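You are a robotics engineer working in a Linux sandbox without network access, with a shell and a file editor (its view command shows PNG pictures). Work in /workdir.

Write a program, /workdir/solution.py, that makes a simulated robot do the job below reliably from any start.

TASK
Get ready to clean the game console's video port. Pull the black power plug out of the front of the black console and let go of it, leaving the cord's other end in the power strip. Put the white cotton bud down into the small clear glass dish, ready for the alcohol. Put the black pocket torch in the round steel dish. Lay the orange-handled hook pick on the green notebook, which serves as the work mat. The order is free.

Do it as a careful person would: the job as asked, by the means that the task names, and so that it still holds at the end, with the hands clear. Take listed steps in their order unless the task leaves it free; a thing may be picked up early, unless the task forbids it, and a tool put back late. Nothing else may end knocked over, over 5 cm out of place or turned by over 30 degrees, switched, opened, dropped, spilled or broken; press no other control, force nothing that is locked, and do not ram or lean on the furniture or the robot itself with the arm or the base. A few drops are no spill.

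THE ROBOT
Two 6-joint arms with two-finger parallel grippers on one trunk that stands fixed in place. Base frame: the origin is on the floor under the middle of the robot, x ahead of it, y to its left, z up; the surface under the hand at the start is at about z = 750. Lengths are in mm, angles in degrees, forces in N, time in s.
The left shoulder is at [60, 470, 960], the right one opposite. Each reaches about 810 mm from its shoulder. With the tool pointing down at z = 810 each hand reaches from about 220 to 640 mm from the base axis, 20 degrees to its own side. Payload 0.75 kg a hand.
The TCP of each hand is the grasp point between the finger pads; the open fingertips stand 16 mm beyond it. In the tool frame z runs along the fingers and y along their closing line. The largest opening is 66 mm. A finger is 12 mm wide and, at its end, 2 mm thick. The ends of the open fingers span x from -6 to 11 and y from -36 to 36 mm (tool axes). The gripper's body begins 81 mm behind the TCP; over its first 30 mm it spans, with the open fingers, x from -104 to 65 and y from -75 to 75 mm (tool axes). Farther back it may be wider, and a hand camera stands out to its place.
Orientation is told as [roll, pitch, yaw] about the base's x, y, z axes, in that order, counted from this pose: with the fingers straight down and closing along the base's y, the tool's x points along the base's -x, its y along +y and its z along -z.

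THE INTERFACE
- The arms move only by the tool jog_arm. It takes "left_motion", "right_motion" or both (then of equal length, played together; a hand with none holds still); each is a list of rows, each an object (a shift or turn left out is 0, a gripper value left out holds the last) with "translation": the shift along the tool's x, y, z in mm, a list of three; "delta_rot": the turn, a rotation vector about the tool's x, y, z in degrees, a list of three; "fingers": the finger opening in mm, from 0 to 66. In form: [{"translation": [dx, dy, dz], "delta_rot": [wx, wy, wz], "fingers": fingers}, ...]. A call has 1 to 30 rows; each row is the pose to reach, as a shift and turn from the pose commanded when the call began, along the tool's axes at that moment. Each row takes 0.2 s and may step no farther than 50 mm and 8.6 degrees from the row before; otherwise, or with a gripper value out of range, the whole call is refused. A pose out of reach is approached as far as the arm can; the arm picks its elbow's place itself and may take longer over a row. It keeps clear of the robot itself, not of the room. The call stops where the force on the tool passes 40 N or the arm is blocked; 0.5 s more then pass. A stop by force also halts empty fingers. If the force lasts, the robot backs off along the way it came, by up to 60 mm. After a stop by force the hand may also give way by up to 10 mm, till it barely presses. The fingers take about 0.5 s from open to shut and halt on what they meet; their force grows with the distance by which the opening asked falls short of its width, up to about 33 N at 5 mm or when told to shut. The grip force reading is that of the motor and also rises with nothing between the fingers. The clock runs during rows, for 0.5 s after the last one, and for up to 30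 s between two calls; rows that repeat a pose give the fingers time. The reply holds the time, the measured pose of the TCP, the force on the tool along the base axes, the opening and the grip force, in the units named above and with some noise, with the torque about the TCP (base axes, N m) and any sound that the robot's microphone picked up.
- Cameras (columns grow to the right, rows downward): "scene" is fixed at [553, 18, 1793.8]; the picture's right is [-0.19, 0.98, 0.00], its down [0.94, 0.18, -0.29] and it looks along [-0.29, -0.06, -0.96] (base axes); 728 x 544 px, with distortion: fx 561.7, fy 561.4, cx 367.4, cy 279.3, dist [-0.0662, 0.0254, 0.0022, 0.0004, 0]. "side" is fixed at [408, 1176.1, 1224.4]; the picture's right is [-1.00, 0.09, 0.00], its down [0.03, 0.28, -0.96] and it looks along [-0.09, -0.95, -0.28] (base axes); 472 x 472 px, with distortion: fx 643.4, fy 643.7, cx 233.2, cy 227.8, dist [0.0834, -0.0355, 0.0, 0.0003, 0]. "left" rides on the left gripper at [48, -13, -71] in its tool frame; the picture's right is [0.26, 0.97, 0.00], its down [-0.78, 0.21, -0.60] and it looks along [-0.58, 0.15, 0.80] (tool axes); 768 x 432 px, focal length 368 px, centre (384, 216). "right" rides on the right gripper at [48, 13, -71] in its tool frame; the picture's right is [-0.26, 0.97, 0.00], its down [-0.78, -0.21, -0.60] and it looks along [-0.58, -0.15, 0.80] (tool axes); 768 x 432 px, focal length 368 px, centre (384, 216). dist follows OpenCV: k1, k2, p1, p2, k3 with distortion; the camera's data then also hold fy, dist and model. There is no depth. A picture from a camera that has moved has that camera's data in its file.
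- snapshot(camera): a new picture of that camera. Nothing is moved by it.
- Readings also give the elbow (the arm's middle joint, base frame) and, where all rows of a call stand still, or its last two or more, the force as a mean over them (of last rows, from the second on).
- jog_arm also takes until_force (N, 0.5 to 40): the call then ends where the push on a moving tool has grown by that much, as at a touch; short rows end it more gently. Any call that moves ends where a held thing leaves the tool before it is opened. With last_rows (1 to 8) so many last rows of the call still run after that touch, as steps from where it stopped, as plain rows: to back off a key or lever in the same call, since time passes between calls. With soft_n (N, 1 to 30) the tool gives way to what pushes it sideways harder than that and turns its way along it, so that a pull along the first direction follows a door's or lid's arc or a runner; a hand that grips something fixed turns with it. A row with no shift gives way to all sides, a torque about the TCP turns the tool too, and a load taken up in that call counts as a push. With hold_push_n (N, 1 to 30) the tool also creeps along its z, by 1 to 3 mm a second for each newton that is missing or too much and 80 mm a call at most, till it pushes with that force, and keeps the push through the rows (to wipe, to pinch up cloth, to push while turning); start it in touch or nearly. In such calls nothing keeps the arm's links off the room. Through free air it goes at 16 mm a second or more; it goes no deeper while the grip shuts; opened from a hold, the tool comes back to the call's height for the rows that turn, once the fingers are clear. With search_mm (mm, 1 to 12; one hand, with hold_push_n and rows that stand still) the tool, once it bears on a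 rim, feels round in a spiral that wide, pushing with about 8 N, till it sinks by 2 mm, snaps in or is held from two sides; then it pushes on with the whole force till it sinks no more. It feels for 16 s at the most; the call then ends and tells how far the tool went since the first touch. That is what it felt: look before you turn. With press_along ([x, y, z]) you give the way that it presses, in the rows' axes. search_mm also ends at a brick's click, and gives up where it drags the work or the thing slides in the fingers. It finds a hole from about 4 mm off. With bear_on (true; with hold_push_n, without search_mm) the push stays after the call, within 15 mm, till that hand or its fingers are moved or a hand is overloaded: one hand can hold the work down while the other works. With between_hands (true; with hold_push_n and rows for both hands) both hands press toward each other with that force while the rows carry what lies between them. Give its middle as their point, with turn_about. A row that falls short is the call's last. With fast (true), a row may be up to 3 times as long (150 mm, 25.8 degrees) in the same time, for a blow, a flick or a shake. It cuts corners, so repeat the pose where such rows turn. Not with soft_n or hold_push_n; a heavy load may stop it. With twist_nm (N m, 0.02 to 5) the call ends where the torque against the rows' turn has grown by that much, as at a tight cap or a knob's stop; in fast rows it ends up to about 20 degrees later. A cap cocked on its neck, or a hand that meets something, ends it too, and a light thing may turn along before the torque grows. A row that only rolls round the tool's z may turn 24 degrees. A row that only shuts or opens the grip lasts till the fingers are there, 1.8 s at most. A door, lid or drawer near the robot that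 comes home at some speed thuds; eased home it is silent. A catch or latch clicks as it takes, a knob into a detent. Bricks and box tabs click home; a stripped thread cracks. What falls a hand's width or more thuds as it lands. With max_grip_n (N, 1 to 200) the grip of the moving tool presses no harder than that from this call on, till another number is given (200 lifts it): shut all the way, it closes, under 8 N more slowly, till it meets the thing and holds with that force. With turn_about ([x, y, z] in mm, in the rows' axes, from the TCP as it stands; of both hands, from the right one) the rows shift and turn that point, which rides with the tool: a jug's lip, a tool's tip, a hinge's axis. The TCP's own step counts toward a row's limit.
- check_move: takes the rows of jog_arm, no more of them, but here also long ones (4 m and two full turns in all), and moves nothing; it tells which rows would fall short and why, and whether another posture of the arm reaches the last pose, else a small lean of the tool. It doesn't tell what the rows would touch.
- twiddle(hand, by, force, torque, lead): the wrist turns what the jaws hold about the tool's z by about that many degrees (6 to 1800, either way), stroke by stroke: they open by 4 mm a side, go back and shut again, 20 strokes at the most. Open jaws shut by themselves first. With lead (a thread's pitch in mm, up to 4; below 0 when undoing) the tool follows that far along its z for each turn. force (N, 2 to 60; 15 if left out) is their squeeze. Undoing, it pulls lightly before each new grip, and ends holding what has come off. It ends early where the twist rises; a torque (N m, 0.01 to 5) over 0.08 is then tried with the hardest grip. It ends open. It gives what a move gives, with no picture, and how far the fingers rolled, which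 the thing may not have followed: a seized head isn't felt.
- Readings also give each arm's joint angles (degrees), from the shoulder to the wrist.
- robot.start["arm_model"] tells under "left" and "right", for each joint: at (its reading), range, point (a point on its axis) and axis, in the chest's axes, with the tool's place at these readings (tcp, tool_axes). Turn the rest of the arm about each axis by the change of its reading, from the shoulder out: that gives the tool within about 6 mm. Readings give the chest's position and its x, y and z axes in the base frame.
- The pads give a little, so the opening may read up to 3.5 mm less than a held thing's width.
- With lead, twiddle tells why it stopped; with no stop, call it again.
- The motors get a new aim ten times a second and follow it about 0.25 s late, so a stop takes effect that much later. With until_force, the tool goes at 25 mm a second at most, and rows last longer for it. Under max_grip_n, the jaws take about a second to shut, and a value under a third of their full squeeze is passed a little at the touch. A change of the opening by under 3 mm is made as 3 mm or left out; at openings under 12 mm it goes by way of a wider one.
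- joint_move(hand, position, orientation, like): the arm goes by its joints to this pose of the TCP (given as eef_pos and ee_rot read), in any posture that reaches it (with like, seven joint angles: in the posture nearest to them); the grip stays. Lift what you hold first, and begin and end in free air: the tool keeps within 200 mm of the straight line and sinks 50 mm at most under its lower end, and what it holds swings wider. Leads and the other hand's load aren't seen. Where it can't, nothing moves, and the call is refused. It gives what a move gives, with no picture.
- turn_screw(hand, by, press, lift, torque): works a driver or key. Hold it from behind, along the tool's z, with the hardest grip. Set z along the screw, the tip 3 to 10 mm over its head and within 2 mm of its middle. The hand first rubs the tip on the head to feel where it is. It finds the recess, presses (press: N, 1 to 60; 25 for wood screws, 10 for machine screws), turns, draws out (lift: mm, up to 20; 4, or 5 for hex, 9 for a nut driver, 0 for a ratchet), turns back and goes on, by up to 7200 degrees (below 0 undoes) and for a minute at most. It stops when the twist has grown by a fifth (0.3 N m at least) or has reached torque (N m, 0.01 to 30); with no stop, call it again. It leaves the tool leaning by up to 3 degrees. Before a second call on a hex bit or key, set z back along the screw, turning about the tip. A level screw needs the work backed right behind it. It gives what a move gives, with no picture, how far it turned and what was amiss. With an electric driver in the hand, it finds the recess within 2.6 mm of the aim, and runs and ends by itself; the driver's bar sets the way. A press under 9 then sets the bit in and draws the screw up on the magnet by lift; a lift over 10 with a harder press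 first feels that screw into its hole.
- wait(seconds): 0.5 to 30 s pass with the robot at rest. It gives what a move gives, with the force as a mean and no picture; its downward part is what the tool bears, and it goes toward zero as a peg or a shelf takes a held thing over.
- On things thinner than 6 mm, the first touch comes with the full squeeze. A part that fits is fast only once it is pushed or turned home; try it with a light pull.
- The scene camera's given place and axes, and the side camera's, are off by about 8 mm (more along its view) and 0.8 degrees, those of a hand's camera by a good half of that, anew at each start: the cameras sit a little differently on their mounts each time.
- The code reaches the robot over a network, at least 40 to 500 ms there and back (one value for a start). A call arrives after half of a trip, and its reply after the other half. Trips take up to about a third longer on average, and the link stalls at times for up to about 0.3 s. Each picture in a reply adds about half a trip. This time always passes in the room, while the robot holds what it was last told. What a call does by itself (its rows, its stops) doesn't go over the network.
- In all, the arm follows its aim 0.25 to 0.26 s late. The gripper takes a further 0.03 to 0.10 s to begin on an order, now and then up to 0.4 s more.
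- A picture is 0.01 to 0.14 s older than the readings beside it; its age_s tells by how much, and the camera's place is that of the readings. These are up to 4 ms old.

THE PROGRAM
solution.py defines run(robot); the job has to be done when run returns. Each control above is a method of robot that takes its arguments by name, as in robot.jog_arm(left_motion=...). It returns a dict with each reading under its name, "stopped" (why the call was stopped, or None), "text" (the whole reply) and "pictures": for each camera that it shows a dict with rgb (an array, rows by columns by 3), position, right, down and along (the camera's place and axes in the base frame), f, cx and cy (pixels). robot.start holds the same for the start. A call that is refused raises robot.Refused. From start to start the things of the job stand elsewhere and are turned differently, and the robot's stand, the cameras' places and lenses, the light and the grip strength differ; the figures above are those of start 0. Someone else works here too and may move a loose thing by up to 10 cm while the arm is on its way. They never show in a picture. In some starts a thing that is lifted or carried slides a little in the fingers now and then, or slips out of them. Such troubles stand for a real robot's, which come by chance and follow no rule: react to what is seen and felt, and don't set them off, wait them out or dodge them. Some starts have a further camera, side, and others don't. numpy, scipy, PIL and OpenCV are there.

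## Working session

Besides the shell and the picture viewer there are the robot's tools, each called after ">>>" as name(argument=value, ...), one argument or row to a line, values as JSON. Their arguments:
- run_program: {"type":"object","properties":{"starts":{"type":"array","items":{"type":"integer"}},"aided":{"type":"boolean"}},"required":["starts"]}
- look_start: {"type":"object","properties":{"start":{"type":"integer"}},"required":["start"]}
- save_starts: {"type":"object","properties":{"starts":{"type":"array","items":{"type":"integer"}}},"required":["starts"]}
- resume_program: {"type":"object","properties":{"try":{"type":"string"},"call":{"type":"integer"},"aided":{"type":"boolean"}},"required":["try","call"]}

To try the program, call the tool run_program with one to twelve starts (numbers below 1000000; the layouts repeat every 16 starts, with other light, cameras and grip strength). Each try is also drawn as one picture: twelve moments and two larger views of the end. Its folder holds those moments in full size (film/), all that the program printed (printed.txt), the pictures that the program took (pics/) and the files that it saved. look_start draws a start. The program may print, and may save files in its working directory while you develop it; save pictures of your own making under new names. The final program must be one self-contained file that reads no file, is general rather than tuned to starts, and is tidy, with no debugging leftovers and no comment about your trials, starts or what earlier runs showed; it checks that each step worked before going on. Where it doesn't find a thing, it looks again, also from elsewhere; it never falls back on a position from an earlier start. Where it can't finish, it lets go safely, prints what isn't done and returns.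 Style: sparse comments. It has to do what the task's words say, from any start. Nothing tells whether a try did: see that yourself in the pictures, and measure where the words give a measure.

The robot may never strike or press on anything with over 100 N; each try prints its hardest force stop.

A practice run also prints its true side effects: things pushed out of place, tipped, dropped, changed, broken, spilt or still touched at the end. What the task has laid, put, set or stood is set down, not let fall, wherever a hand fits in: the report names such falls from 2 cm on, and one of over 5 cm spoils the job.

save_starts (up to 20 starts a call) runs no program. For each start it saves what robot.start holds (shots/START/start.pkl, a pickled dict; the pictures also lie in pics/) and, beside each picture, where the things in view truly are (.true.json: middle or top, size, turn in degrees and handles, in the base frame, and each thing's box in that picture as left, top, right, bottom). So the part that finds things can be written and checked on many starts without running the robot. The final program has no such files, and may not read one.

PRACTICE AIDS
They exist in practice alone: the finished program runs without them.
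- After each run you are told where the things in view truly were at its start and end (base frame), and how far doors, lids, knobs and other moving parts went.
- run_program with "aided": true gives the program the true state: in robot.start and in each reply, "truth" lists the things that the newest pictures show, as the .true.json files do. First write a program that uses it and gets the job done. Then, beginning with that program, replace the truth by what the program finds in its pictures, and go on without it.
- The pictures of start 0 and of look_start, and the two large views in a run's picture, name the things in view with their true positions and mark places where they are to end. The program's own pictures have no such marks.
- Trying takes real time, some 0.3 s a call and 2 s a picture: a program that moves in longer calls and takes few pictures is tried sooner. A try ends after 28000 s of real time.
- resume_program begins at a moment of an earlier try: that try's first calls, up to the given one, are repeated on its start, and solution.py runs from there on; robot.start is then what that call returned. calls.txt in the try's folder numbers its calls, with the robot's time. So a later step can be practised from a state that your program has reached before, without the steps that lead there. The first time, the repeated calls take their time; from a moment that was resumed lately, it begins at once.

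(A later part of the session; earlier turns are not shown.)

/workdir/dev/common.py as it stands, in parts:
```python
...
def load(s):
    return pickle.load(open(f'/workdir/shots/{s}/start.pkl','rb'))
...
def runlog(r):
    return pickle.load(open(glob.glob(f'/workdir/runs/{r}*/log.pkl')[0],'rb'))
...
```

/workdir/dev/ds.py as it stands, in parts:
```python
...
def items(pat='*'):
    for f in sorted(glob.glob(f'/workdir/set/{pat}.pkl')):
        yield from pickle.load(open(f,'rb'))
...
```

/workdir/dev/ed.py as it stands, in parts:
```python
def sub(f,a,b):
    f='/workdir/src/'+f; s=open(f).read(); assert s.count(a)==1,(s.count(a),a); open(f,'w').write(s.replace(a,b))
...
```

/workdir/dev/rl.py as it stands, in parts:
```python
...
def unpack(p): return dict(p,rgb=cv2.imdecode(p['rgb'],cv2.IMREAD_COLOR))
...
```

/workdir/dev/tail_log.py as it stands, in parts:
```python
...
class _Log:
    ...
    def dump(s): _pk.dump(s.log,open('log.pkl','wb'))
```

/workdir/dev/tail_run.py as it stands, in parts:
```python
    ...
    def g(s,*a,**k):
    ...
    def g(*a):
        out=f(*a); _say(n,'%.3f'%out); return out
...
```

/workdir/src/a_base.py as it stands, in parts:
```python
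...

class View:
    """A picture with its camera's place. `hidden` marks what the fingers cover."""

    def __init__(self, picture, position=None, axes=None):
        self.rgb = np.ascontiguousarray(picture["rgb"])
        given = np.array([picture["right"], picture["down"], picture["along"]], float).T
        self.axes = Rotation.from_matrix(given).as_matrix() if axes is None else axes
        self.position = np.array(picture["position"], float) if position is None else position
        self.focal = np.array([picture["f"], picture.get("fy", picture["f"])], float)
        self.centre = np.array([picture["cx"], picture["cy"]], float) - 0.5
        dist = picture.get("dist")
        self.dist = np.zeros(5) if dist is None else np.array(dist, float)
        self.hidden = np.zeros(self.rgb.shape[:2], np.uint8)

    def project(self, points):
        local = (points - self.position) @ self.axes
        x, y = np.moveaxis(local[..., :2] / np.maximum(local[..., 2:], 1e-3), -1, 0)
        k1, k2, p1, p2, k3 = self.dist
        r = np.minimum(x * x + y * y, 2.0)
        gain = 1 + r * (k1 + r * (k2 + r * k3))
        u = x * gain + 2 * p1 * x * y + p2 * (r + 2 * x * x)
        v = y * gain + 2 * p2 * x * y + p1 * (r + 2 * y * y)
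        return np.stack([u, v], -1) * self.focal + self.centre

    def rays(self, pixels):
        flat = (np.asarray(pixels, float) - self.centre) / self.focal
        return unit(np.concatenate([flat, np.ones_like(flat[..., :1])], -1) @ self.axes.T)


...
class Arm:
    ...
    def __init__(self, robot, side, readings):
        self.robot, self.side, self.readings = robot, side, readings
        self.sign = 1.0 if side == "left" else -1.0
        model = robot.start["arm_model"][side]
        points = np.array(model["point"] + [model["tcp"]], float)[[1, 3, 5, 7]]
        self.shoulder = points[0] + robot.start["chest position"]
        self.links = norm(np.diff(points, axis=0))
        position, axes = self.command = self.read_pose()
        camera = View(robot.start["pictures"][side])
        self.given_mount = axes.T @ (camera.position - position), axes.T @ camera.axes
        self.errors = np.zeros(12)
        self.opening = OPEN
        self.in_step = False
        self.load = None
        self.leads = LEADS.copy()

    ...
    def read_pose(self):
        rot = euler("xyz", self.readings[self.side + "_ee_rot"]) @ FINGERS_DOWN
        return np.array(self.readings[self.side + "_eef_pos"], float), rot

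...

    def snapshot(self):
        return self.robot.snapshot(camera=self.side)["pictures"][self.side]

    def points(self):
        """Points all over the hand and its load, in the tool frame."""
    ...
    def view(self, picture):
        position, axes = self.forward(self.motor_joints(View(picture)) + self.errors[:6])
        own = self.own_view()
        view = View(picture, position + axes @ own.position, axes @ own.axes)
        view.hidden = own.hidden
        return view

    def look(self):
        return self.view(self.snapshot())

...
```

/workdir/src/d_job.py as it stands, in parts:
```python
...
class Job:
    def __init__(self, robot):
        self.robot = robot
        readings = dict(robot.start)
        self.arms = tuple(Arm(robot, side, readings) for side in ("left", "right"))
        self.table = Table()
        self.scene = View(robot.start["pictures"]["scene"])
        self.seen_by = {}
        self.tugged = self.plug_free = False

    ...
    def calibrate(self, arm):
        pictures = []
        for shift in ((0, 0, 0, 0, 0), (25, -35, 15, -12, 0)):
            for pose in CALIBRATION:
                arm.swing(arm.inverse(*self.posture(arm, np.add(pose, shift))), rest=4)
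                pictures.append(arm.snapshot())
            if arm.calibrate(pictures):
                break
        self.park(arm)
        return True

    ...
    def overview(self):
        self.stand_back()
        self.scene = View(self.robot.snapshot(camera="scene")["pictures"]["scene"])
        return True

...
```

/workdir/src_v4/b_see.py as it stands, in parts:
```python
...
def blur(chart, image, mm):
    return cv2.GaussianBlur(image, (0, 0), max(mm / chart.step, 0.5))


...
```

View /workdir/view/m.png

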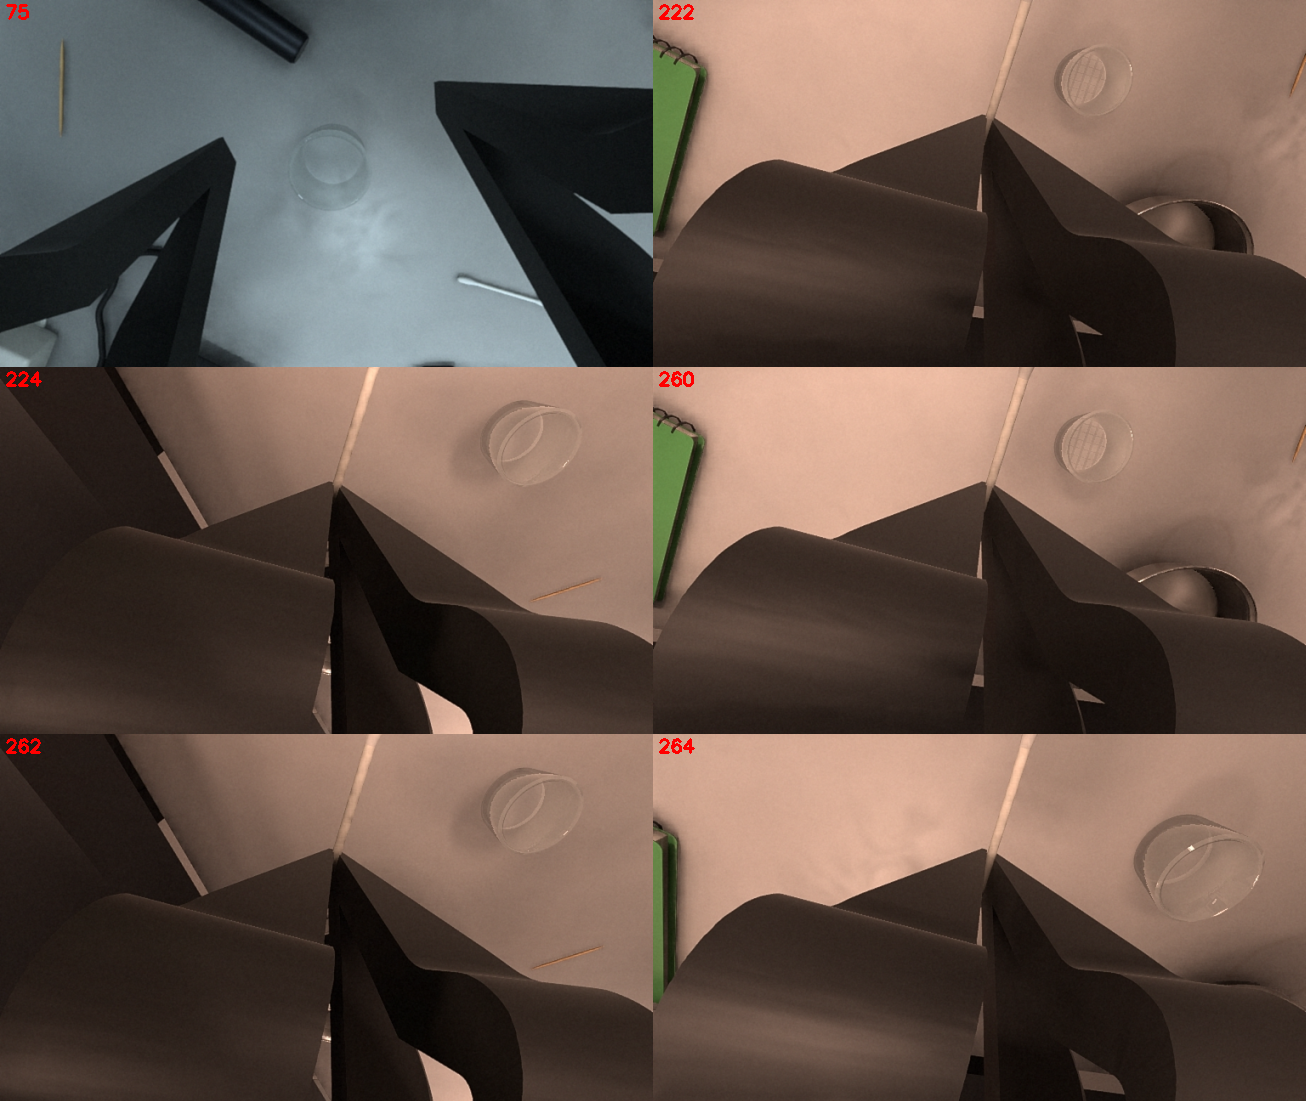

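```bash
cd /workdir/dev; cat common.py | head -40; cat > tcast.py <<'EOF'
from rl import *
def cast(rgb):
    px=cv2.resize(rgb,None,fx=.25,fy=.25,interpolation=cv2.INTER_AREA).reshape(-1,3).astype(float); g=px.mean(1)
    k=(g>np.percentile(g,65))&(px.max(1)<250)
    return np.median(px[k]/g[k,None],0) if k.sum()>50 else np.ones(3)*np.nan
np.set_printoptions(precision=2)
out=[]
for f in sorted(glob.glob('/workdir/runs/02[3-7]*/log.pkl')):
    run=f.split('/')[-2]; C={}
    for kind,kw,d in runlog(run):
        if kind in('snapshot','start'):
            for c,p in d['pictures'].items():
                if c!='side': C.setdefault(c,[]).append(cast(unpack(p)['rgb']))
    s=run
    for c in('scene','left','right'):
        a=np.array(C[c]); m=np.nanmedian(a,0); s+=' %s %s sd%.3f'%(c[0],m,np.nanmedian(np.abs(a-m).max(1)))
    print(s)
EOF
python3 tcast.py
```

```text
import pickle, json, glob, numpy as np, cv2
def load(s):
    return pickle.load(open(f'/workdir/shots/{s}/start.pkl','rb'))
def truth(s):
    T={}
    for f in glob.glob(f'/workdir/shots/{s}/pics/*.true.json'):
        for t in json.load(open(f))['things']: T.setdefault(t['name'],t)
    return T
def save(name,rgb): cv2.imwrite(f'/workdir/view/{name}.png',np.ascontiguousarray(rgb[...,::-1]))
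def grid(ims,n):
    h=max(i.shape[0] for i in ims); w=max(i.shape[1] for i in ims)
    ims=[np.pad(i,((0,h-i.shape[0]),(0,w-i.shape[1]),(0,0))) for i in ims]
    while len(ims)%n: ims.append(np.zeros_like(ims[0]))
    return np.vstack([np.hstack(ims[i:i+n]) for i in range(0,len(ims),n)])
def runlog(r):
    return pickle.load(open(glob.glob(f'/workdir/runs/{r}*/log.pkl')[0],'rb'))
def pics(L):
    return [(tag,c,p,d) for tag,d in L for c,p in d.get('pictures',{}).items()]
023_start48 s [1.02 1.01 0.97] sd0.000 l [1.03 1.   0.97] sd0.000 r [1.   1.01 0.99] sd0.000
023_start49 s [0.99 1.02 1.  ] sd0.001 l [1.07 1.   0.93] sd0.001 r [0.99 1.01 1.  ] sd0.003
023_start50 s [1.03 1.   0.97] sd0.000 l [1.06 1.01 0.93] sd0.000 r [1. 1. 1.] sd0.000
023_start51 s [1.02 1.   0.98] sd0.000 l [1.03 1.   0.97] sd0.001 r [1.03 1.   0.97] sd0.002
023_start52 s [1.03 1.01 0.96] sd0.000 l [1.02 1.   0.98] sd0.000 r [1.01 1.   1.  ] sd0.000
023_start53 s [1.07 1.   0.93] sd0.001 l [1.02 1.   0.98] sd0.001 r [1.03 1.01 0.97] sd0.003
023_start54 s [1.05 1.   0.95] sd0.000 l [1.05 1.   0.94] sd0.001 r [1.01 1.01 0.99] sd0.002
023_start63 s [1.05 1.   0.95] sd0.001 l [1.03 1.   0.97] sd0.001 r [1.03 1.01 0.97] sd0.003
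024_start48 s [1.02 1.01 0.97] sd0.001 l [1.03 1.   0.97] sd0.001 r [1.   1.01 0.99] sd0.003
024_start50 s [1.03 1.   0.97] sd0.000 l [1.06 1.01 0.93] sd0.001 r [1.01 1.   0.99] sd0.003
024_start52 s [1.03 1.01 0.96] sd0.002 l [1.02 1.   0.98] sd0.001 r [1.01 1.   0.99] sd0.003
024_start55 s [0.99 1.   1.01] sd0.000 l [1.03 1.   0.98] sd0.000 r [0.98 1.01 1.  ] sd0.001
024_start56 s [0.99 1.01 1.  ] sd0.000 l [1.02 1.01 0.98] sd0.001 r [1.02 1.   0.98] sd0.002
024_start57 s [1.1  0.98 0.92] sd0.000 l [1.04 1.   0.96] sd0.001 r [1.02 1.   0.98] sd0.003
024_start58 s [1.02 1.   0.99] sd0.000 l [1.02 1.01 0.97] sd0.000 r [0.99 0.99 1.01] sd0.002
024_start59 s [1.05 1.01 0.94] sd0.000 l [1.   1.02 0.98] sd0.001 r [1.02 1.01 0.97] sd0.001
024_start60 s [0.98 1.01 1.  ] sd0.000 l [1.03 1.01 0.96] sd0.001 r [1.05 1.   0.95] sd0.001
024_start61 s [1.02 1.   0.98] sd0.000 l [1.01 1.01 0.98] sd0.001 r [1.07 1.   0.93] sd0.002
024_start62 s [1.02 1.01 0.97] sd0.000 l [1.   1.01 0.99] sd0.001 r [1.   1.02 0.98] sd0.003Traceback (most recent call last):
  File "/workdir/dev/tcast.py", line 16, in <module>
    a=np.array(C[c]); m=np.nanmedian(a,0); s+=' %s %s sd%.3f'%(c[0],m,np.nanmedian(np.abs(a-m).max(1)))
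               ~^^^
KeyError: 'scene'
```

```bash
cd /workdir/dev; sed -i "s/02\[3-7\]/02[67]/; s/    for c in('scene','left','right'):/    for c in C:/" tcast.py; python3 tcast.py; python3 - <<'EOF'
from rl import *
def cast(rgb):
    px=cv2.resize(rgb,None,fx=.25,fy=.25,interpolation=cv2.INTER_AREA).reshape(-1,3).astype(float); g=px.mean(1)
    k=(g>np.percentile(g,65))&(px.max(1)<250)
    return np.median(px[k]/g[k,None],0)
np.set_printoptions(precision=2)
for s in sorted(int(f.split('/')[-1]) for f in glob.glob('/workdir/shots/*')):
    d=load(s); print(s,' '.join('%s %s'%(c[:2],cast(p['rgb'])) for c,p in d['pictures'].items() if c!='side'))
EOF
```

```text
026_start57 s [1.1  0.98 0.92] sd0.000 r [1.02 1.   0.98] sd0.003 l [1.04 1.   0.96] sd0.001
026_start64 s [1.05 1.   0.95] sd0.000 r [1.05 1.   0.95] sd0.002 l [1.04 1.01 0.96] sd0.001
026_start65 s [1.02 1.   0.98] sd0.000 r [1.02 1.   0.98] sd0.003 l [1.04 1.   0.96] sd0.001
026_start66 s [1.02 1.01 0.97] sd0.000 r [1.05 1.01 0.94] sd0.002 l [1.03 1.   0.96] sd0.001
026_start67 s [1.01 1.01 0.98] sd0.000 r [1. 1. 1.] sd0.002 l [1.02 1.01 0.97] sd0.001
026_start68 s [1.05 1.   0.95] sd0.000 r [1.1  0.99 0.91] sd0.002 l [1.02 1.01 0.98] sd0.001
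026_start69 s [1.03 1.   0.98] sd0.000 r [1.05 1.   0.96] sd0.003 l [1.01 1.01 0.98] sd0.001
026_start70 s [1.04 1.   0.96] sd0.000 r [1.02 1.01 0.97] sd0.001 l [1.03 1.   0.96] sd0.000
026_start71 s [1.02 0.99 0.98] sd0.000 r [1.02 1.01 0.98] sd0.002 l [1.03 1.01 0.96] sd0.001
026_start72 s [1.03 1.01 0.96] sd0.000 r [1.03 1.   0.97] sd0.002 l [1.05 1.   0.95] sd0.001
026_start73 s [1.   1.01 0.99] sd0.000 r [0.99 1.01 1.  ] sd0.002 l [1.01 1.   0.99] sd0.001
026_start74 s [1.03 1.   0.97] sd0.000 r [0.99 1.01 1.  ] sd0.004 l [1.03 1.   0.97] sd0.001
027_start1000 s [1.03 1.01 0.96] sd0.001 r [1.03 1.01 0.96] sd0.002 l [1.09 1.   0.91] sd0.001
027_start1001 s [1.01 1.   0.99] sd0.000 r [0.91 1.02 1.07] sd0.002 l [1.21 0.96 0.83] sd0.002
027_start1002 s [1.02 1.   0.98] sd0.000 r [1.04 1.   0.96] sd0.002 l [1.02 1.   0.98] sd0.001
027_start1003 s [1.01 0.99 1.  ] sd0.000 r [1.02 1.   0.97] sd0.002 l [1.02 1.01 0.97] sd0.001
027_start1004 s [1.04 1.   0.97] sd0.001 r [0.99 1.01 1.  ] sd0.002 l [1.03 1.02 0.95] sd0.001
027_start1005 s [0.97 1.01 1.02] sd0.000 r [1.03 1.01 0.97] sd0.002 l [1.01 1.01 0.97] sd0.001
027_start1006 s [1.04 1.   0.96] sd0.000 r [1.02 1.   0.98] sd0.002 l [1.02 1.   0.98] sd0.001
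027_start1007 s [1.02 1.   0.98] sd0.000 r [1.05 1.   0.94] sd0.001 l [1.02 1.01 0.97] sd0.000
0 sc [1.01 1.   0.99] ri [1.03 1.   0.97] le [0.97 1.01 1.02]
1 sc [1.02 1.01 0.97] ri [1.   1.01 0.99] le [1.04 1.   0.96]
2 sc [1.05 1.   0.95] ri [0.99 1.   1.  ] le [1.04 1.   0.96]
3 sc [1.03 1.   0.98] ri [1.04 1.   0.96] le [1.04 0.99 0.96]
4 sc [1.04 0.99 0.97] ri [1.02 1.   0.98] le [1.01 1.   1.  ]
5 sc [1.04 1.02 0.95] ri [1.01 1.   0.98] le [1.03 1.   0.97]
6 sc [1.   0.99 1.01] ri [1.04 0.99 0.97] le [1.02 1.   0.98]
7 sc [1.03 1.   0.97] ri [1.05 1.   0.95] le [1.03 1.   0.96]
8 sc [1.05 1.01 0.94] ri [1.03 1.   0.97] le [1.03 1.01 0.97]
9 sc [1.02 1.   0.98] ri [1.03 1.   0.97] le [1.04 1.   0.96]
10 sc [1.01 1.01 0.98] ri [0.95 1.   1.05] le [1.02 1.   0.98]
11 sc [1.03 1.   0.97] ri [1.05 1.   0.96] le [1.02 1.   0.98]
12 sc [1.02 1.   0.97] ri [1.   1.01 0.98] le [0.99 1.01 1.  ]
13 sc [1.03 1.   0.97] ri [1.01 1.   0.99] le [1.02 1.01 0.97]
14 sc [1.06 1.   0.94] ri [0.97 1.02 1.02] le [1.04 1.   0.95]
15 sc [1.03 1.   0.97] ri [1.05 1.01 0.94] le [1.02 1.   0.97]
17 sc [1.09 0.99 0.92] ri [0.98 1.01 1.01] le [1.02 1.01 0.96]
18 sc [1.   1.01 0.99] ri [1.02 1.01 0.98] le [1.02 0.99 0.99]
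19 sc [1.03 1.   0.97] ri [1.01 1.01 0.98] le [1.04 1.   0.96]
20 sc [1.01 1.01 0.98] ri [1.   1.01 1.  ] le [1.01 1.   0.99]
21 sc [1. 1. 1.] ri [1.01 1.01 0.99] le [1.03 1.   0.96]
22 sc [1.01 1.01 0.98] ri [1.02 1.   0.97] le [1.02 1.   0.98]
23 sc [1.03 1.   0.97] ri [1.05 0.99 0.96] le [1.01 0.99 1.  ]
24 sc [1.   1.01 0.98] ri [1.02 1.   0.98] le [1.   1.01 0.99]
25 sc [1.02 1.   0.98] ri [1.05 0.99 0.96] le [1.03 1.   0.97]
26 sc [1.02 1.   0.98] ri [1.05 0.99 0.96] le [1.03 1.   0.96]
27 sc [1.06 1.   0.94] ri [1.01 1.   0.99] le [1.   1.01 1.  ]
28 sc [1.05 1.   0.95] ri [1.04 1.   0.96] le [1.06 1.01 0.92]
29 sc [0.96 1.01 1.03] ri [1.01 1.   0.99] le [1.03 1.   0.97]
30 sc [1.03 1.   0.97] ri [0.98 1.01 1.02] le [1.03 1.   0.97]
31 sc [1.02 1.   0.98] ri [0.97 1.01 1.02] le [1.03 1.   0.96]
32 sc [0.99 1.01 1.01] ri [1.03 1.   0.98] le [1.02 1.   0.97]
33 sc [1.01 1.   0.99] ri [1.01 1.   0.98] le [1. 1. 1.]
34 sc [1.09 1.   0.92] ri [1.06 0.99 0.95] le [1.06 0.99 0.95]
35 sc [1.01 1.01 0.98] ri [1.04 1.   0.97] le [1.02 1.   0.98]
36 sc [1.   1.01 0.99] ri [1.07 0.99 0.93] le [1.05 1.   0.96]
```

>>> save_starts(
  starts=[200,201,202,203,204,205,206,207,208,209,210,211,212,213,214,215,216,217,218,219],
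)

```text
shots/200: start.pkl, pics/000_scene.true.json, pics/000_right.true.json, pics/000_left.true.json, pics/000_side.true.json
shots/201: start.pkl, pics/000_scene.true.json, pics/000_right.true.json, pics/000_left.true.json, pics/000_side.true.json
shots/202: start.pkl, pics/000_scene.true.json, pics/000_right.true.json, pics/000_left.true.json, pics/000_side.true.json
shots/203: start.pkl, pics/000_scene.true.json, pics/000_right.true.json, pics/000_left.true.json, pics/000_side.true.json
shots/204: start.pkl, pics/000_scene.true.json, pics/000_right.true.json, pics/000_left.true.json, pics/000_side.true.json
shots/205: start.pkl, pics/000_scene.true.json, pics/000_right.true.json, pics/000_left.true.json, pics/000_side.true.json
shots/206: start.pkl, pics/000_scene.true.json, pics/000_right.true.json, pics/000_left.true.json, pics/000_side.true.json
shots/207: start.pkl, pics/000_scene.true.json, pics/000_right.true.json, pics/000_left.true.json, pics/000_side.true.json
shots/208: start.pkl, pics/000_scene.true.json, pics/000_right.true.json, pics/000_left.true.json, pics/000_side.true.json
shots/209: start.pkl, pics/000_scene.true.json, pics/000_right.true.json, pics/000_left.true.json, pics/000_side.true.json
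shots/210: start.pkl, pics/000_scene.true.json, pics/000_right.true.json, pics/000_left.true.json, pics/000_side.true.json
shots/211: start.pkl, pics/000_scene.true.json, pics/000_right.true.json, pics/000_left.true.json, pics/000_side.true.json
shots/212: start.pkl, pics/000_scene.true.json, pics/000_right.true.json, pics/000_left.true.json, pics/000_side.true.json
shots/213: start.pkl, pics/000_scene.true.json, pics/000_right.true.json, pics/000_left.true.json, pics/000_side.true.json
shots/214: start.pkl, pics/000_scene.true.json, pics/000_right.true.json, pics/000_left.true.json, pics/000_side.true.json
shots/215: start.pkl, pics/000_scene.true.json, pics/000_right.true.json, pics/000_left.true.json, pics/000_side.true.json
shots/216: start.pkl, pics/000_scene.true.json, pics/000_right.true.json, pics/000_left.true.json, pics/000_side.true.json
shots/217: start.pkl, pics/000_scene.true.json, pics/000_right.true.json, pics/000_left.true.json, pics/000_side.true.json
shots/218: start.pkl, pics/000_scene.true.json, pics/000_right.true.json, pics/000_left.true.json, pics/000_side.true.json
shots/219: start.pkl, pics/000_scene.true.json, pics/000_right.true.json, pics/000_left.true.json, pics/000_side.true.json
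```

>>> save_starts(
  starts=[220,221,222,223,224,225,226,227,228,229,230,231,232,233,234,235,236,237,238,239],
)

```text
shots/220: start.pkl, pics/000_scene.true.json, pics/000_right.true.json, pics/000_left.true.json, pics/000_side.true.json
shots/221: start.pkl, pics/000_scene.true.json, pics/000_right.true.json, pics/000_left.true.json, pics/000_side.true.json
shots/222: start.pkl, pics/000_scene.true.json, pics/000_right.true.json, pics/000_left.true.json, pics/000_side.true.json
shots/223: start.pkl, pics/000_scene.true.json, pics/000_right.true.json, pics/000_left.true.json, pics/000_side.true.json
shots/224: start.pkl, pics/000_scene.true.json, pics/000_right.true.json, pics/000_left.true.json, pics/000_side.true.json
shots/225: start.pkl, pics/000_scene.true.json, pics/000_right.true.json, pics/000_left.true.json, pics/000_side.true.json
shots/226: start.pkl, pics/000_scene.true.json, pics/000_right.true.json, pics/000_left.true.json, pics/000_side.true.json
shots/227: start.pkl, pics/000_scene.true.json, pics/000_right.true.json, pics/000_left.true.json, pics/000_side.true.json
shots/228: start.pkl, pics/000_scene.true.json, pics/000_right.true.json, pics/000_left.true.json, pics/000_side.true.json
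shots/229: start.pkl, pics/000_scene.true.json, pics/000_right.true.json, pics/000_left.true.json, pics/000_side.true.json
shots/230: start.pkl, pics/000_scene.true.json, pics/000_right.true.json, pics/000_left.true.json, pics/000_side.true.json
shots/231: start.pkl, pics/000_scene.true.json, pics/000_right.true.json, pics/000_left.true.json, pics/000_side.true.json
shots/232: start.pkl, pics/000_scene.true.json, pics/000_right.true.json, pics/000_left.true.json, pics/000_side.true.json
shots/233: start.pkl, pics/000_scene.true.json, pics/000_right.true.json, pics/000_left.true.json, pics/000_side.true.json
shots/234: start.pkl, pics/000_scene.true.json, pics/000_right.true.json, pics/000_left.true.json, pics/000_side.true.json
shots/235: start.pkl, pics/000_scene.true.json, pics/000_right.true.json, pics/000_left.true.json, pics/000_side.true.json
shots/236: start.pkl, pics/000_scene.true.json, pics/000_right.true.json, pics/000_left.true.json, pics/000_side.true.json
shots/237: start.pkl, pics/000_scene.true.json, pics/000_right.true.json, pics/000_left.true.json, pics/000_side.true.json
shots/238: start.pkl, pics/000_scene.true.json, pics/000_right.true.json, pics/000_left.true.json, pics/000_side.true.json
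shots/239: start.pkl, pics/000_scene.true.json, pics/000_right.true.json, pics/000_left.true.json, pics/000_side.true.json
```

>>> save_starts(
  starts=[240,241,242,243,244,245,246,247,248,249,250,251,252,253,254,255,256,257,258,259],
)

```text
shots/240: start.pkl, pics/000_scene.true.json, pics/000_right.true.json, pics/000_left.true.json, pics/000_side.true.json
shots/241: start.pkl, pics/000_scene.true.json, pics/000_right.true.json, pics/000_left.true.json, pics/000_side.true.json
shots/242: start.pkl, pics/000_scene.true.json, pics/000_right.true.json, pics/000_left.true.json, pics/000_side.true.json
shots/243: start.pkl, pics/000_scene.true.json, pics/000_right.true.json, pics/000_left.true.json, pics/000_side.true.json
shots/244: start.pkl, pics/000_scene.true.json, pics/000_right.true.json, pics/000_left.true.json, pics/000_side.true.json
shots/245: start.pkl, pics/000_scene.true.json, pics/000_right.true.json, pics/000_left.true.json, pics/000_side.true.json
shots/246: start.pkl, pics/000_scene.true.json, pics/000_right.true.json, pics/000_left.true.json, pics/000_side.true.json
shots/247: start.pkl, pics/000_scene.true.json, pics/000_right.true.json, pics/000_left.true.json, pics/000_side.true.json
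shots/248: start.pkl, pics/000_scene.true.json, pics/000_right.true.json, pics/000_left.true.json, pics/000_side.true.json
shots/249: start.pkl, pics/000_scene.true.json, pics/000_right.true.json, pics/000_left.true.json, pics/000_side.true.json
shots/250: start.pkl, pics/000_scene.true.json, pics/000_right.true.json, pics/000_left.true.json, pics/000_side.true.json
shots/251: start.pkl, pics/000_scene.true.json, pics/000_right.true.json, pics/000_left.true.json, pics/000_side.true.json
shots/252: start.pkl, pics/000_scene.true.json, pics/000_right.true.json, pics/000_left.true.json, pics/000_side.true.json
shots/253: start.pkl, pics/000_scene.true.json, pics/000_right.true.json, pics/000_left.true.json, pics/000_side.true.json
shots/254: start.pkl, pics/000_scene.true.json, pics/000_right.true.json, pics/000_left.true.json, pics/000_side.true.json
shots/255: start.pkl, pics/000_scene.true.json, pics/000_right.true.json, pics/000_left.true.json, pics/000_side.true.json
shots/256: start.pkl, pics/000_scene.true.json, pics/000_right.true.json, pics/000_left.true.json, pics/000_side.true.json
shots/257: start.pkl, pics/000_scene.true.json, pics/000_right.true.json, pics/000_left.true.json, pics/000_side.true.json
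shots/258: start.pkl, pics/000_scene.true.json, pics/000_right.true.json, pics/000_left.true.json, pics/000_side.true.json
shots/259: start.pkl, pics/000_scene.true.json, pics/000_right.true.json, pics/000_left.true.json, pics/000_side.true.json
```

>>> save_starts(
  starts=[260,261,262,263,264,265,266,267,268,269,270,271,272,273,274,275,276,277,278,279],
)

```text
shots/260: start.pkl, pics/000_scene.true.json, pics/000_right.true.json, pics/000_left.true.json, pics/000_side.true.json
shots/261: start.pkl, pics/000_scene.true.json, pics/000_right.true.json, pics/000_left.true.json, pics/000_side.true.json
shots/262: start.pkl, pics/000_scene.true.json, pics/000_right.true.json, pics/000_left.true.json, pics/000_side.true.json
shots/263: start.pkl, pics/000_scene.true.json, pics/000_right.true.json, pics/000_left.true.json, pics/000_side.true.json
shots/264: start.pkl, pics/000_scene.true.json, pics/000_right.true.json, pics/000_left.true.json, pics/000_side.true.json
shots/265: start.pkl, pics/000_scene.true.json, pics/000_right.true.json, pics/000_left.true.json, pics/000_side.true.json
shots/266: start.pkl, pics/000_scene.true.json, pics/000_right.true.json, pics/000_left.true.json, pics/000_side.true.json
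shots/267: start.pkl, pics/000_scene.true.json, pics/000_right.true.json, pics/000_left.true.json, pics/000_side.true.json
shots/268: start.pkl, pics/000_scene.true.json, pics/000_right.true.json, pics/000_left.true.json, pics/000_side.true.json
shots/269: start.pkl, pics/000_scene.true.json, pics/000_right.true.json, pics/000_left.true.json, pics/000_side.true.json
shots/270: start.pkl, pics/000_scene.true.json, pics/000_right.true.json, pics/000_left.true.json, pics/000_side.true.json
shots/271: start.pkl, pics/000_scene.true.json, pics/000_right.true.json, pics/000_left.true.json, pics/000_side.true.json
shots/272: start.pkl, pics/000_scene.true.json, pics/000_right.true.json, pics/000_left.true.json, pics/000_side.true.json
shots/273: start.pkl, pics/000_scene.true.json, pics/000_right.true.json, pics/000_left.true.json, pics/000_side.true.json
shots/274: start.pkl, pics/000_scene.true.json, pics/000_right.true.json, pics/000_left.true.json, pics/000_side.true.json
shots/275: start.pkl, pics/000_scene.true.json, pics/000_right.true.json, pics/000_left.true.json, pics/000_side.true.json
shots/276: start.pkl, pics/000_scene.true.json, pics/000_right.true.json, pics/000_left.true.json, pics/000_side.true.json
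shots/277: start.pkl, pics/000_scene.true.json, pics/000_right.true.json, pics/000_left.true.json, pics/000_side.true.json
shots/278: start.pkl, pics/000_scene.true.json, pics/000_right.true.json, pics/000_left.true.json, pics/000_side.true.json
shots/279: start.pkl, pics/000_scene.true.json, pics/000_right.true.json, pics/000_left.true.json, pics/000_side.true.json
```

>>> save_starts(
  starts=[280,281,282,283,284,285,286,287,288,289,290,291,292,293,294,295,296,297,298,299],
)

```text
shots/280: start.pkl, pics/000_scene.true.json, pics/000_right.true.json, pics/000_left.true.json, pics/000_side.true.json
shots/281: start.pkl, pics/000_scene.true.json, pics/000_right.true.json, pics/000_left.true.json, pics/000_side.true.json
shots/282: start.pkl, pics/000_scene.true.json, pics/000_right.true.json, pics/000_left.true.json, pics/000_side.true.json
shots/283: start.pkl, pics/000_scene.true.json, pics/000_right.true.json, pics/000_left.true.json, pics/000_side.true.json
shots/284: start.pkl, pics/000_scene.true.json, pics/000_right.true.json, pics/000_left.true.json, pics/000_side.true.json
shots/285: start.pkl, pics/000_scene.true.json, pics/000_right.true.json, pics/000_left.true.json, pics/000_side.true.json
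shots/286: start.pkl, pics/000_scene.true.json, pics/000_right.true.json, pics/000_left.true.json, pics/000_side.true.json
shots/287: start.pkl, pics/000_scene.true.json, pics/000_right.true.json, pics/000_left.true.json, pics/000_side.true.json
shots/288: start.pkl, pics/000_scene.true.json, pics/000_right.true.json, pics/000_left.true.json, pics/000_side.true.json
shots/289: start.pkl, pics/000_scene.true.json, pics/000_right.true.json, pics/000_left.true.json, pics/000_side.true.json
shots/290: start.pkl, pics/000_scene.true.json, pics/000_right.true.json, pics/000_left.true.json, pics/000_side.true.json
shots/291: start.pkl, pics/000_scene.true.json, pics/000_right.true.json, pics/000_left.true.json, pics/000_side.true.json
shots/292: start.pkl, pics/000_scene.true.json, pics/000_right.true.json, pics/000_left.true.json, pics/000_side.true.json
shots/293: start.pkl, pics/000_scene.true.json, pics/000_right.true.json, pics/000_left.true.json, pics/000_side.true.json
shots/294: start.pkl, pics/000_scene.true.json, pics/000_right.true.json, pics/000_left.true.json, pics/000_side.true.json
shots/295: start.pkl, pics/000_scene.true.json, pics/000_right.true.json, pics/000_left.true.json, pics/000_side.true.json
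shots/296: start.pkl, pics/000_scene.true.json, pics/000_right.true.json, pics/000_left.true.json, pics/000_side.true.json
shots/297: start.pkl, pics/000_scene.true.json, pics/000_right.true.json, pics/000_left.true.json, pics/000_side.true.json
shots/298: start.pkl, pics/000_scene.true.json, pics/000_right.true.json, pics/000_left.true.json, pics/000_side.true.json
shots/299: start.pkl, pics/000_scene.true.json, pics/000_right.true.json, pics/000_left.true.json, pics/000_side.true.json
```

>>> save_starts(
  starts=[300,301,302,303,304,305,306,307,308,309,310,311,312,313,314,315,316,317,318,319],
)

```text
shots/300: start.pkl, pics/000_scene.true.json, pics/000_right.true.json, pics/000_left.true.json, pics/000_side.true.json
shots/301: start.pkl, pics/000_scene.true.json, pics/000_right.true.json, pics/000_left.true.json, pics/000_side.true.json
shots/302: start.pkl, pics/000_scene.true.json, pics/000_right.true.json, pics/000_left.true.json, pics/000_side.true.json
shots/303: start.pkl, pics/000_scene.true.json, pics/000_right.true.json, pics/000_left.true.json, pics/000_side.true.json
shots/304: start.pkl, pics/000_scene.true.json, pics/000_right.true.json, pics/000_left.true.json, pics/000_side.true.json
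shots/305: start.pkl, pics/000_scene.true.json, pics/000_right.true.json, pics/000_left.true.json, pics/000_side.true.json
shots/306: start.pkl, pics/000_scene.true.json, pics/000_right.true.json, pics/000_left.true.json, pics/000_side.true.json
shots/307: start.pkl, pics/000_scene.true.json, pics/000_right.true.json, pics/000_left.true.json, pics/000_side.true.json
shots/308: start.pkl, pics/000_scene.true.json, pics/000_right.true.json, pics/000_left.true.json, pics/000_side.true.json
shots/309: start.pkl, pics/000_scene.true.json, pics/000_right.true.json, pics/000_left.true.json, pics/000_side.true.json
shots/310: start.pkl, pics/000_scene.true.json, pics/000_right.true.json, pics/000_left.true.json, pics/000_side.true.json
shots/311: start.pkl, pics/000_scene.true.json, pics/000_right.true.json, pics/000_left.true.json, pics/000_side.true.json
shots/312: start.pkl, pics/000_scene.true.json, pics/000_right.true.json, pics/000_left.true.json, pics/000_side.true.json
shots/313: start.pkl, pics/000_scene.true.json, pics/000_right.true.json, pics/000_left.true.json, pics/000_side.true.json
shots/314: start.pkl, pics/000_scene.true.json, pics/000_right.true.json, pics/000_left.true.json, pics/000_side.true.json
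shots/315: start.pkl, pics/000_scene.true.json, pics/000_right.true.json, pics/000_left.true.json, pics/000_side.true.json
shots/316: start.pkl, pics/000_scene.true.json, pics/000_right.true.json, pics/000_left.true.json, pics/000_side.true.json
shots/317: start.pkl, pics/000_scene.true.json, pics/000_right.true.json, pics/000_left.true.json, pics/000_side.true.json
shots/318: start.pkl, pics/000_scene.true.json, pics/000_right.true.json, pics/000_left.true.json, pics/000_side.true.json
shots/319: start.pkl, pics/000_scene.true.json, pics/000_right.true.json, pics/000_left.true.json, pics/000_side.true.json
```

```bash
cd /workdir/dev; ls ../shots | wc -l; cat > tcam.py <<'EOF'
from rl import *
np.set_printoptions(precision=2)
rows=[]
for s in sorted(int(f.split('/')[-1]) for f in glob.glob('/workdir/shots/*')):
    d=load(s)
    for c,p in d['pictures'].items():
        if c=='side': continue
        rgb=np.ascontiguousarray(p['rgb']); sm=cv2.blur(rgb,(5,5)).astype(float); g=sm.mean(2)
        k=(g>np.percentile(g,65))
        cast=np.median(sm[k]/g[k,None],0)
        gr=rgb.mean(2).astype(np.float32); hp=gr-cv2.GaussianBlur(gr,(0,0),2.5)
        noise=1.48*np.median(np.abs(hp[k]))
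        gx=np.hypot(*np.gradient(gr)); gs=np.hypot(*np.gradient(cv2.GaussianBlur(gr,(0,0),2.0)))
        e=gs>np.percentile(gs,99.3); sharp=np.percentile(gx[e],80)/np.percentile(gs[e],80)
        rows.append((s,c,*cast,np.median(g[k]),np.percentile(g,5),(rgb.max(2)>=253).mean(),noise/np.median(g[k]),sharp))
pickle.dump(rows,open('cam.pkl','wb'))
names='r g b level dark sat noise sharp'.split()
for cams in (('scene',),('left','right')):
    R=[r for r in rows if r[1] in cams]; A=np.array([r[2:] for r in R]); print(cams,len(R))
    for i,n in enumerate(names):
        o=np.argsort(A[:,i]); f=lambda j:'%d%s:%.3g'%(R[j][0],R[j][1][0],A[j,i])
        print(' %-6s'%n,'low',[f(j) for j in o[:3]],'med %.3g'%np.median(A[:,i]),'high',[f(j) for j in o[::-1][:4]])
EOF
python3 tcam.py
```

```text
156
('scene',) 156
 r      low ['289s:0.936', '203s:0.943', '217s:0.946'] med 1.02 high ['221s:1.11', '17s:1.09', '34s:1.09', '304s:1.08']
 g      low ['221s:0.982', '272s:0.991', '316s:0.992'] med 1 high ['282s:1.02', '217s:1.02', '289s:1.02', '277s:1.02']
 b      low ['221s:0.904', '34s:0.917', '17s:0.921'] med 0.975 high ['289s:1.05', '203s:1.05', '217s:1.03', '306s:1.03']
 level  low ['22s:115', '230s:120', '7s:122'] med 144 high ['308s:178', '27s:168', '316s:167', '250s:166']
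 dark   low ['304s:8', '230s:9', '228s:9'] med 18 high ['27s:26.7', '289s:25.3', '308s:24.7', '316s:23']
 sat    low ['6s:0', '7s:0', '13s:0'] med 0.000669 high ['27s:0.0189', '308s:0.0184', '316s:0.0183', '269s:0.0115']
 noise  low ['2s:0.00699', '6s:0.00704', '202s:0.00728'] med 0.0127 high ['22s:0.0302', '282s:0.0247', '257s:0.0245', '273s:0.0237']
 sharp  low ['239s:2.22', '208s:2.25', '258s:2.29'] med 2.91 high ['11s:3.64', '232s:3.55', '309s:3.52', '318s:3.5']
('left', 'right') 312
 r      low ['239r:0.924', '278r:0.939', '10r:0.95'] med 1.02 high ['281r:1.08', '232r:1.08', '271r:1.08', '36r:1.07']
 g      low ['237r:0.973', '244r:0.985', '18l:0.987'] med 1 high ['239r:1.02', '242r:1.02', '232l:1.02', '220l:1.02']
 b      low ['271r:0.921', '28l:0.924', '281r:0.925'] med 0.975 high ['239r:1.06', '10r:1.05', '278r:1.05', '209r:1.03']
 level  low ['216l:121', '220r:126', '294r:130'] med 159 high ['8l:198', '212r:197', '233r:190', '212l:189']
 dark   low ['216l:5.67', '294r:7', '268l:7.67'] med 12.7 high ['11l:23.7', '288r:20.3', '13l:19.7', '212l:19.3']
 sat    low ['0r:0', '1r:0', '1l:0'] med 0.000178 high ['241l:0.0128', '318l:0.0122', '8l:0.0104', '36l:0.01']
 noise  low ['283r:0.00518', '224r:0.00536', '292r:0.00548'] med 0.00948 high ['221l:0.0202', '271l:0.0201', '234r:0.0195', '294r:0.0194']
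 sharp  low ['303l:1.82', '18l:1.84', '299r:1.84'] med 2.62 high ['293l:3.9', '297l:3.82', '301l:3.8', '252l:3.78']
```

```bash
cd /workdir/dev; python3 - <<'EOF'
from ed import *
sub('a_base.py','''class View:
    """A picture with its camera's place.''','''class Camera:
    """Takes pictures free of colour cast, which is told from the grey table in the first picture."""

    def __init__(self, robot, name):
        self.robot, self.name = robot, name
        pixels = cv2.blur(np.float32(robot.start["pictures"][name]["rgb"]), (5, 5)).reshape(-1, 3) + 1
        gray = pixels.mean(1)
        table = gray >= np.percentile(gray, 65)
        self.gains = np.median(gray[table, None] / pixels[table], axis=0)

    def balance(self, picture):
        rgb = picture["rgb"] * self.gains
        rgb = np.where(picture["rgb"] > 252, rgb.max(2, keepdims=True), rgb)
        return dict(picture, rgb=np.uint8(np.minimum(rgb + 0.5, 255)))

    def snapshot(self):
        return self.balance(self.robot.snapshot(camera=self.name)["pictures"][self.name])


class View:
    """A picture with its camera's place.''')
sub('a_base.py','''        position, axes = self.command = self.read_pose()
        camera = View(robot.start["pictures"][side])
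        self.given_mount = axes.T @ (camera.position - position), axes.T @ camera.axes
''','''        self.camera = Camera(robot, side)
        position, axes = self.command = self.read_pose()
        first = View(robot.start["pictures"][side])
        self.given_mount = axes.T @ (first.position - position), axes.T @ first.axes
''')
sub('a_base.py','''    def snapshot(self):
        return self.robot.snapshot(camera=self.side)["pictures"][self.side]

''','')
sub('a_base.py','return self.view(self.snapshot())','return self.view(self.camera.snapshot())')
sub('d_job.py','pictures.append(arm.snapshot())','pictures.append(arm.camera.snapshot())')
sub('d_job.py','''        self.scene = View(robot.start["pictures"]["scene"])
''','''        self.camera = Camera(robot, "scene")
        self.scene = View(self.camera.balance(robot.start["pictures"]["scene"]))
''')
sub('d_job.py','View(self.robot.snapshot(camera="scene")["pictures"]["scene"])','View(self.camera.snapshot())')
EOF
sed -i 's/arm.snapshot()/arm.camera.snapshot()/' tail_run.py; ls; grep -l "looked" *.py; cat tlook.py 2>/dev/null | head -40
```

```text
ba.py
ba2.py
build.sh
calt.py
cam.pkl
camerr.py
chk.py
chk2.py
common.py
ds.py
e1.py
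e2.py
e3.py
e4.py
e5.py
e6.py
e7.py
e8.py
ed.py
exp_head.py
fitring.py
fm.py
held.py
jt.py
lag.py
lay.py
lib0.py
mkcal.py
mkexp.py
mkset.py
mont.py
moves.py
pnp.py
rl.py
slide.py
stall.py
stiff.py
sumr.sh
tail_log.py
tail_run.py
tail_survey.py
tbud.py
tbud2.py
tbud3.py
tcal.py
tcalls.py
tcam.py
tcast.py
tds.py
tglass.py
thand.py
thov.py
thov2.py
tips.py
tplan.py
tplug.py
tpull.py
tpull2.py
tr.sh
tsc.py
tstop.py
ttouch.py
txy.py
txy2.py
verdict.py
zoom.py
zoom2.py
mkset.py
tail_run.py
```

```bash
cd /workdir/dev; cat mkset.py; echo ------; cat ds.py tds.py | head -70; ls ../set | wc -l; du -sh ../set ../runs; cat tsc.py | head -30
```

```text
from rl import *
os.makedirs('/workdir/set',exist_ok=True)
for d0 in sorted(glob.glob('/workdir/runs/*/log.pkl')):
    run=d0.split('/')[-2]; out=f'/workdir/set/{run}.pkl'
    if os.path.exists(out) or int(run[:3])<6 or not runlog(run)[0][2].get('truth'): continue
    items=[]; n=0; last=None
    for kind,kw,d,A,T,mark in replay(run):
        n+=kind not in('mark','start')
        if kind=='snapshot': 
            last=(n,kw['camera'],d['pictures'][kw['camera']],dict(T),{t['name'] for t in d.get('truth') or []})
            if kw['camera']=='scene': items.append(dict(run=run,n=n,side='scene',pic=last[2],T=dict(T),table=750.,name=None,load=None,hidden=None))
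        if kind=='mark' and kw['tag']=='looked':
            a=A[kw['side']]; a.load=kw['load'] and S.Load(**kw['load']); a.opening=kw['width']
            v=a.view(unpack(last[2]))
            items.append(dict(run=run,n=last[0],side=a.side,pic=last[2],T=last[3],table=kw['table'],name=kw['name'],guess=kw['guess'],load=kw['load'] and kw['load']['name'],position=v.position,axes=v.axes,hidden=cv2.imencode('.png',v.hidden)[1]))
            a.load=None
    pickle.dump(items,open(out,'wb')); print(run,len(items))
------
from rl import *
def items(pat='*'):
    for f in sorted(glob.glob(f'/workdir/set/{pat}.pkl')):
        yield from pickle.load(open(f,'rb'))
def view(it):
    if it['side']=='scene': return S.View(unpack(it['pic']))
    v=S.View(unpack(it['pic']),it['position'],it['axes']); v.hidden=cv2.imdecode(it['hidden'],cv2.IMREAD_UNCHANGED); return v
def tag(it): return '%s:%d'%(it['run'].replace('_start','s'),it['n'])
def seen(v,n,T,shape=None):
    c,yaw=true_spot(n,T); o=(shape or (S.CONSOLE_CORNER if n=='console' else S.SHAPES[n])).outline(S.Spot(c+[5,0,0],yaw)); p=np.rint(v.project(o)).astype(int); h,w=v.hidden.shape
    ok=(p[:,0]>=0)&(p[:,0]<w)&(p[:,1]>=0)&(p[:,1]<h)&((o-v.position)@v.axes[:,2]>0)
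    return (ok&(v.hidden[p[:,1].clip(0,h-1),p[:,0].clip(0,w-1)]==0)).mean()
def crop(v,c,r=60,z=None,size=240,text=''):
    ch=S.Chart(v,c[2] if z is None else z,np.array(c)-r,np.array(c)+r,2*r/size); im=np.uint8(ch.rgb[:size,:size]*(0.6+0.4*ch.valid[:size,:size,None])); im=np.ascontiguousarray(im)
    cv2.putText(im,text,(2,12),0,0.4,(255,0,0),1); return im
from ds import *
# tds.py name [pat] : detector over all hand views that show the thing
name=sys.argv[1]; pat=sys.argv[2] if len(sys.argv)>2 else '*'; out=[]; rows=[]
for it in items(pat):
    if it['side']=='scene' or it['name']!=name or NAMES[name] not in it['T']: continue
    v=view(it); T=it['T']; c,yaw=true_spot(name,T); s=seen(v,name,T)
    fl=0
    if name in S.HANDLING:
        fl=c[2]-750-S.HANDLING[name].radius
        if fl>20: continue
        fl=13 if fl>8 else 0
    sp=S.FINDERS[name](v,it['guess']-175,it['guess']+175,it['table']+fl)
    g,b=report(name,sp,T,25)
    first=sp and np.linalg.norm((sp[0].position-c)[:2])<25
    rows.append((tag(it),s,g,b,first,fl,it['side'],it['run']))
gauge={}
for t,s,g,b,first,fl,side,run in rows:
    if g and g[3] and not fl: gauge.setdefault((run,side),[]).append(g[1])
bad=0
for t,s,g,b,first,fl,side,run in rows:
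    off=np.median(gauge.get((run,side),[[6,0]]),0)
    flag=(s>0.7 and (not g or g[0]<S.SURE[name]+0.08 or not first or np.linalg.norm(g[1]-off)>5 or abs(g[2])>4)) or (b>S.SURE[name]-0.05 and not first)
    bad+=flag
    if flag or '-v' in sys.argv: print(t,'seen %.2f'%s,'fl',fl,g and 's%.2f d%s yaw%.0f %s'%(g[0],(g[1]-off).round(0),g[2],'' if g[3] else 'part'),'false %.2f'%b)
sc=[g[0] for t,s,g,b,*_ in rows if g and s>0.7]
print(name,len(rows),'flagged',bad,'scores',np.percentile(sc,[0,5,50]).round(2).tolist(),'false max %.2f'%max(r[3] for r in rows))
22
610M	../set
4.3G	../runs
from rl import *
import time
names=sys.argv[1].split(',') if len(sys.argv)>1 else list(NAMES)
starts=sorted(int(x) for x in os.listdir('/workdir/shots'))
for n in names:
    out=[];t0=time.time()
    for s in starts:
        v=S.View(load(s)['pictures']['scene']); T=truth(s)
        lo,hi=((180,-620),(680,460)) if n!='console' else ((500,-450),(900,250))
        g,b=report(n,S.FINDERS[n](v,lo,hi,750.),T,40)
        out.append('%d:%s/%.2f'%(s,'--' if g is None else '%.2f'%g[0]+('!' if abs(g[2])>8 else ''),b))
    print(n,'%.1fs'%((time.time()-t0)/len(starts)),' '.join(out))
```

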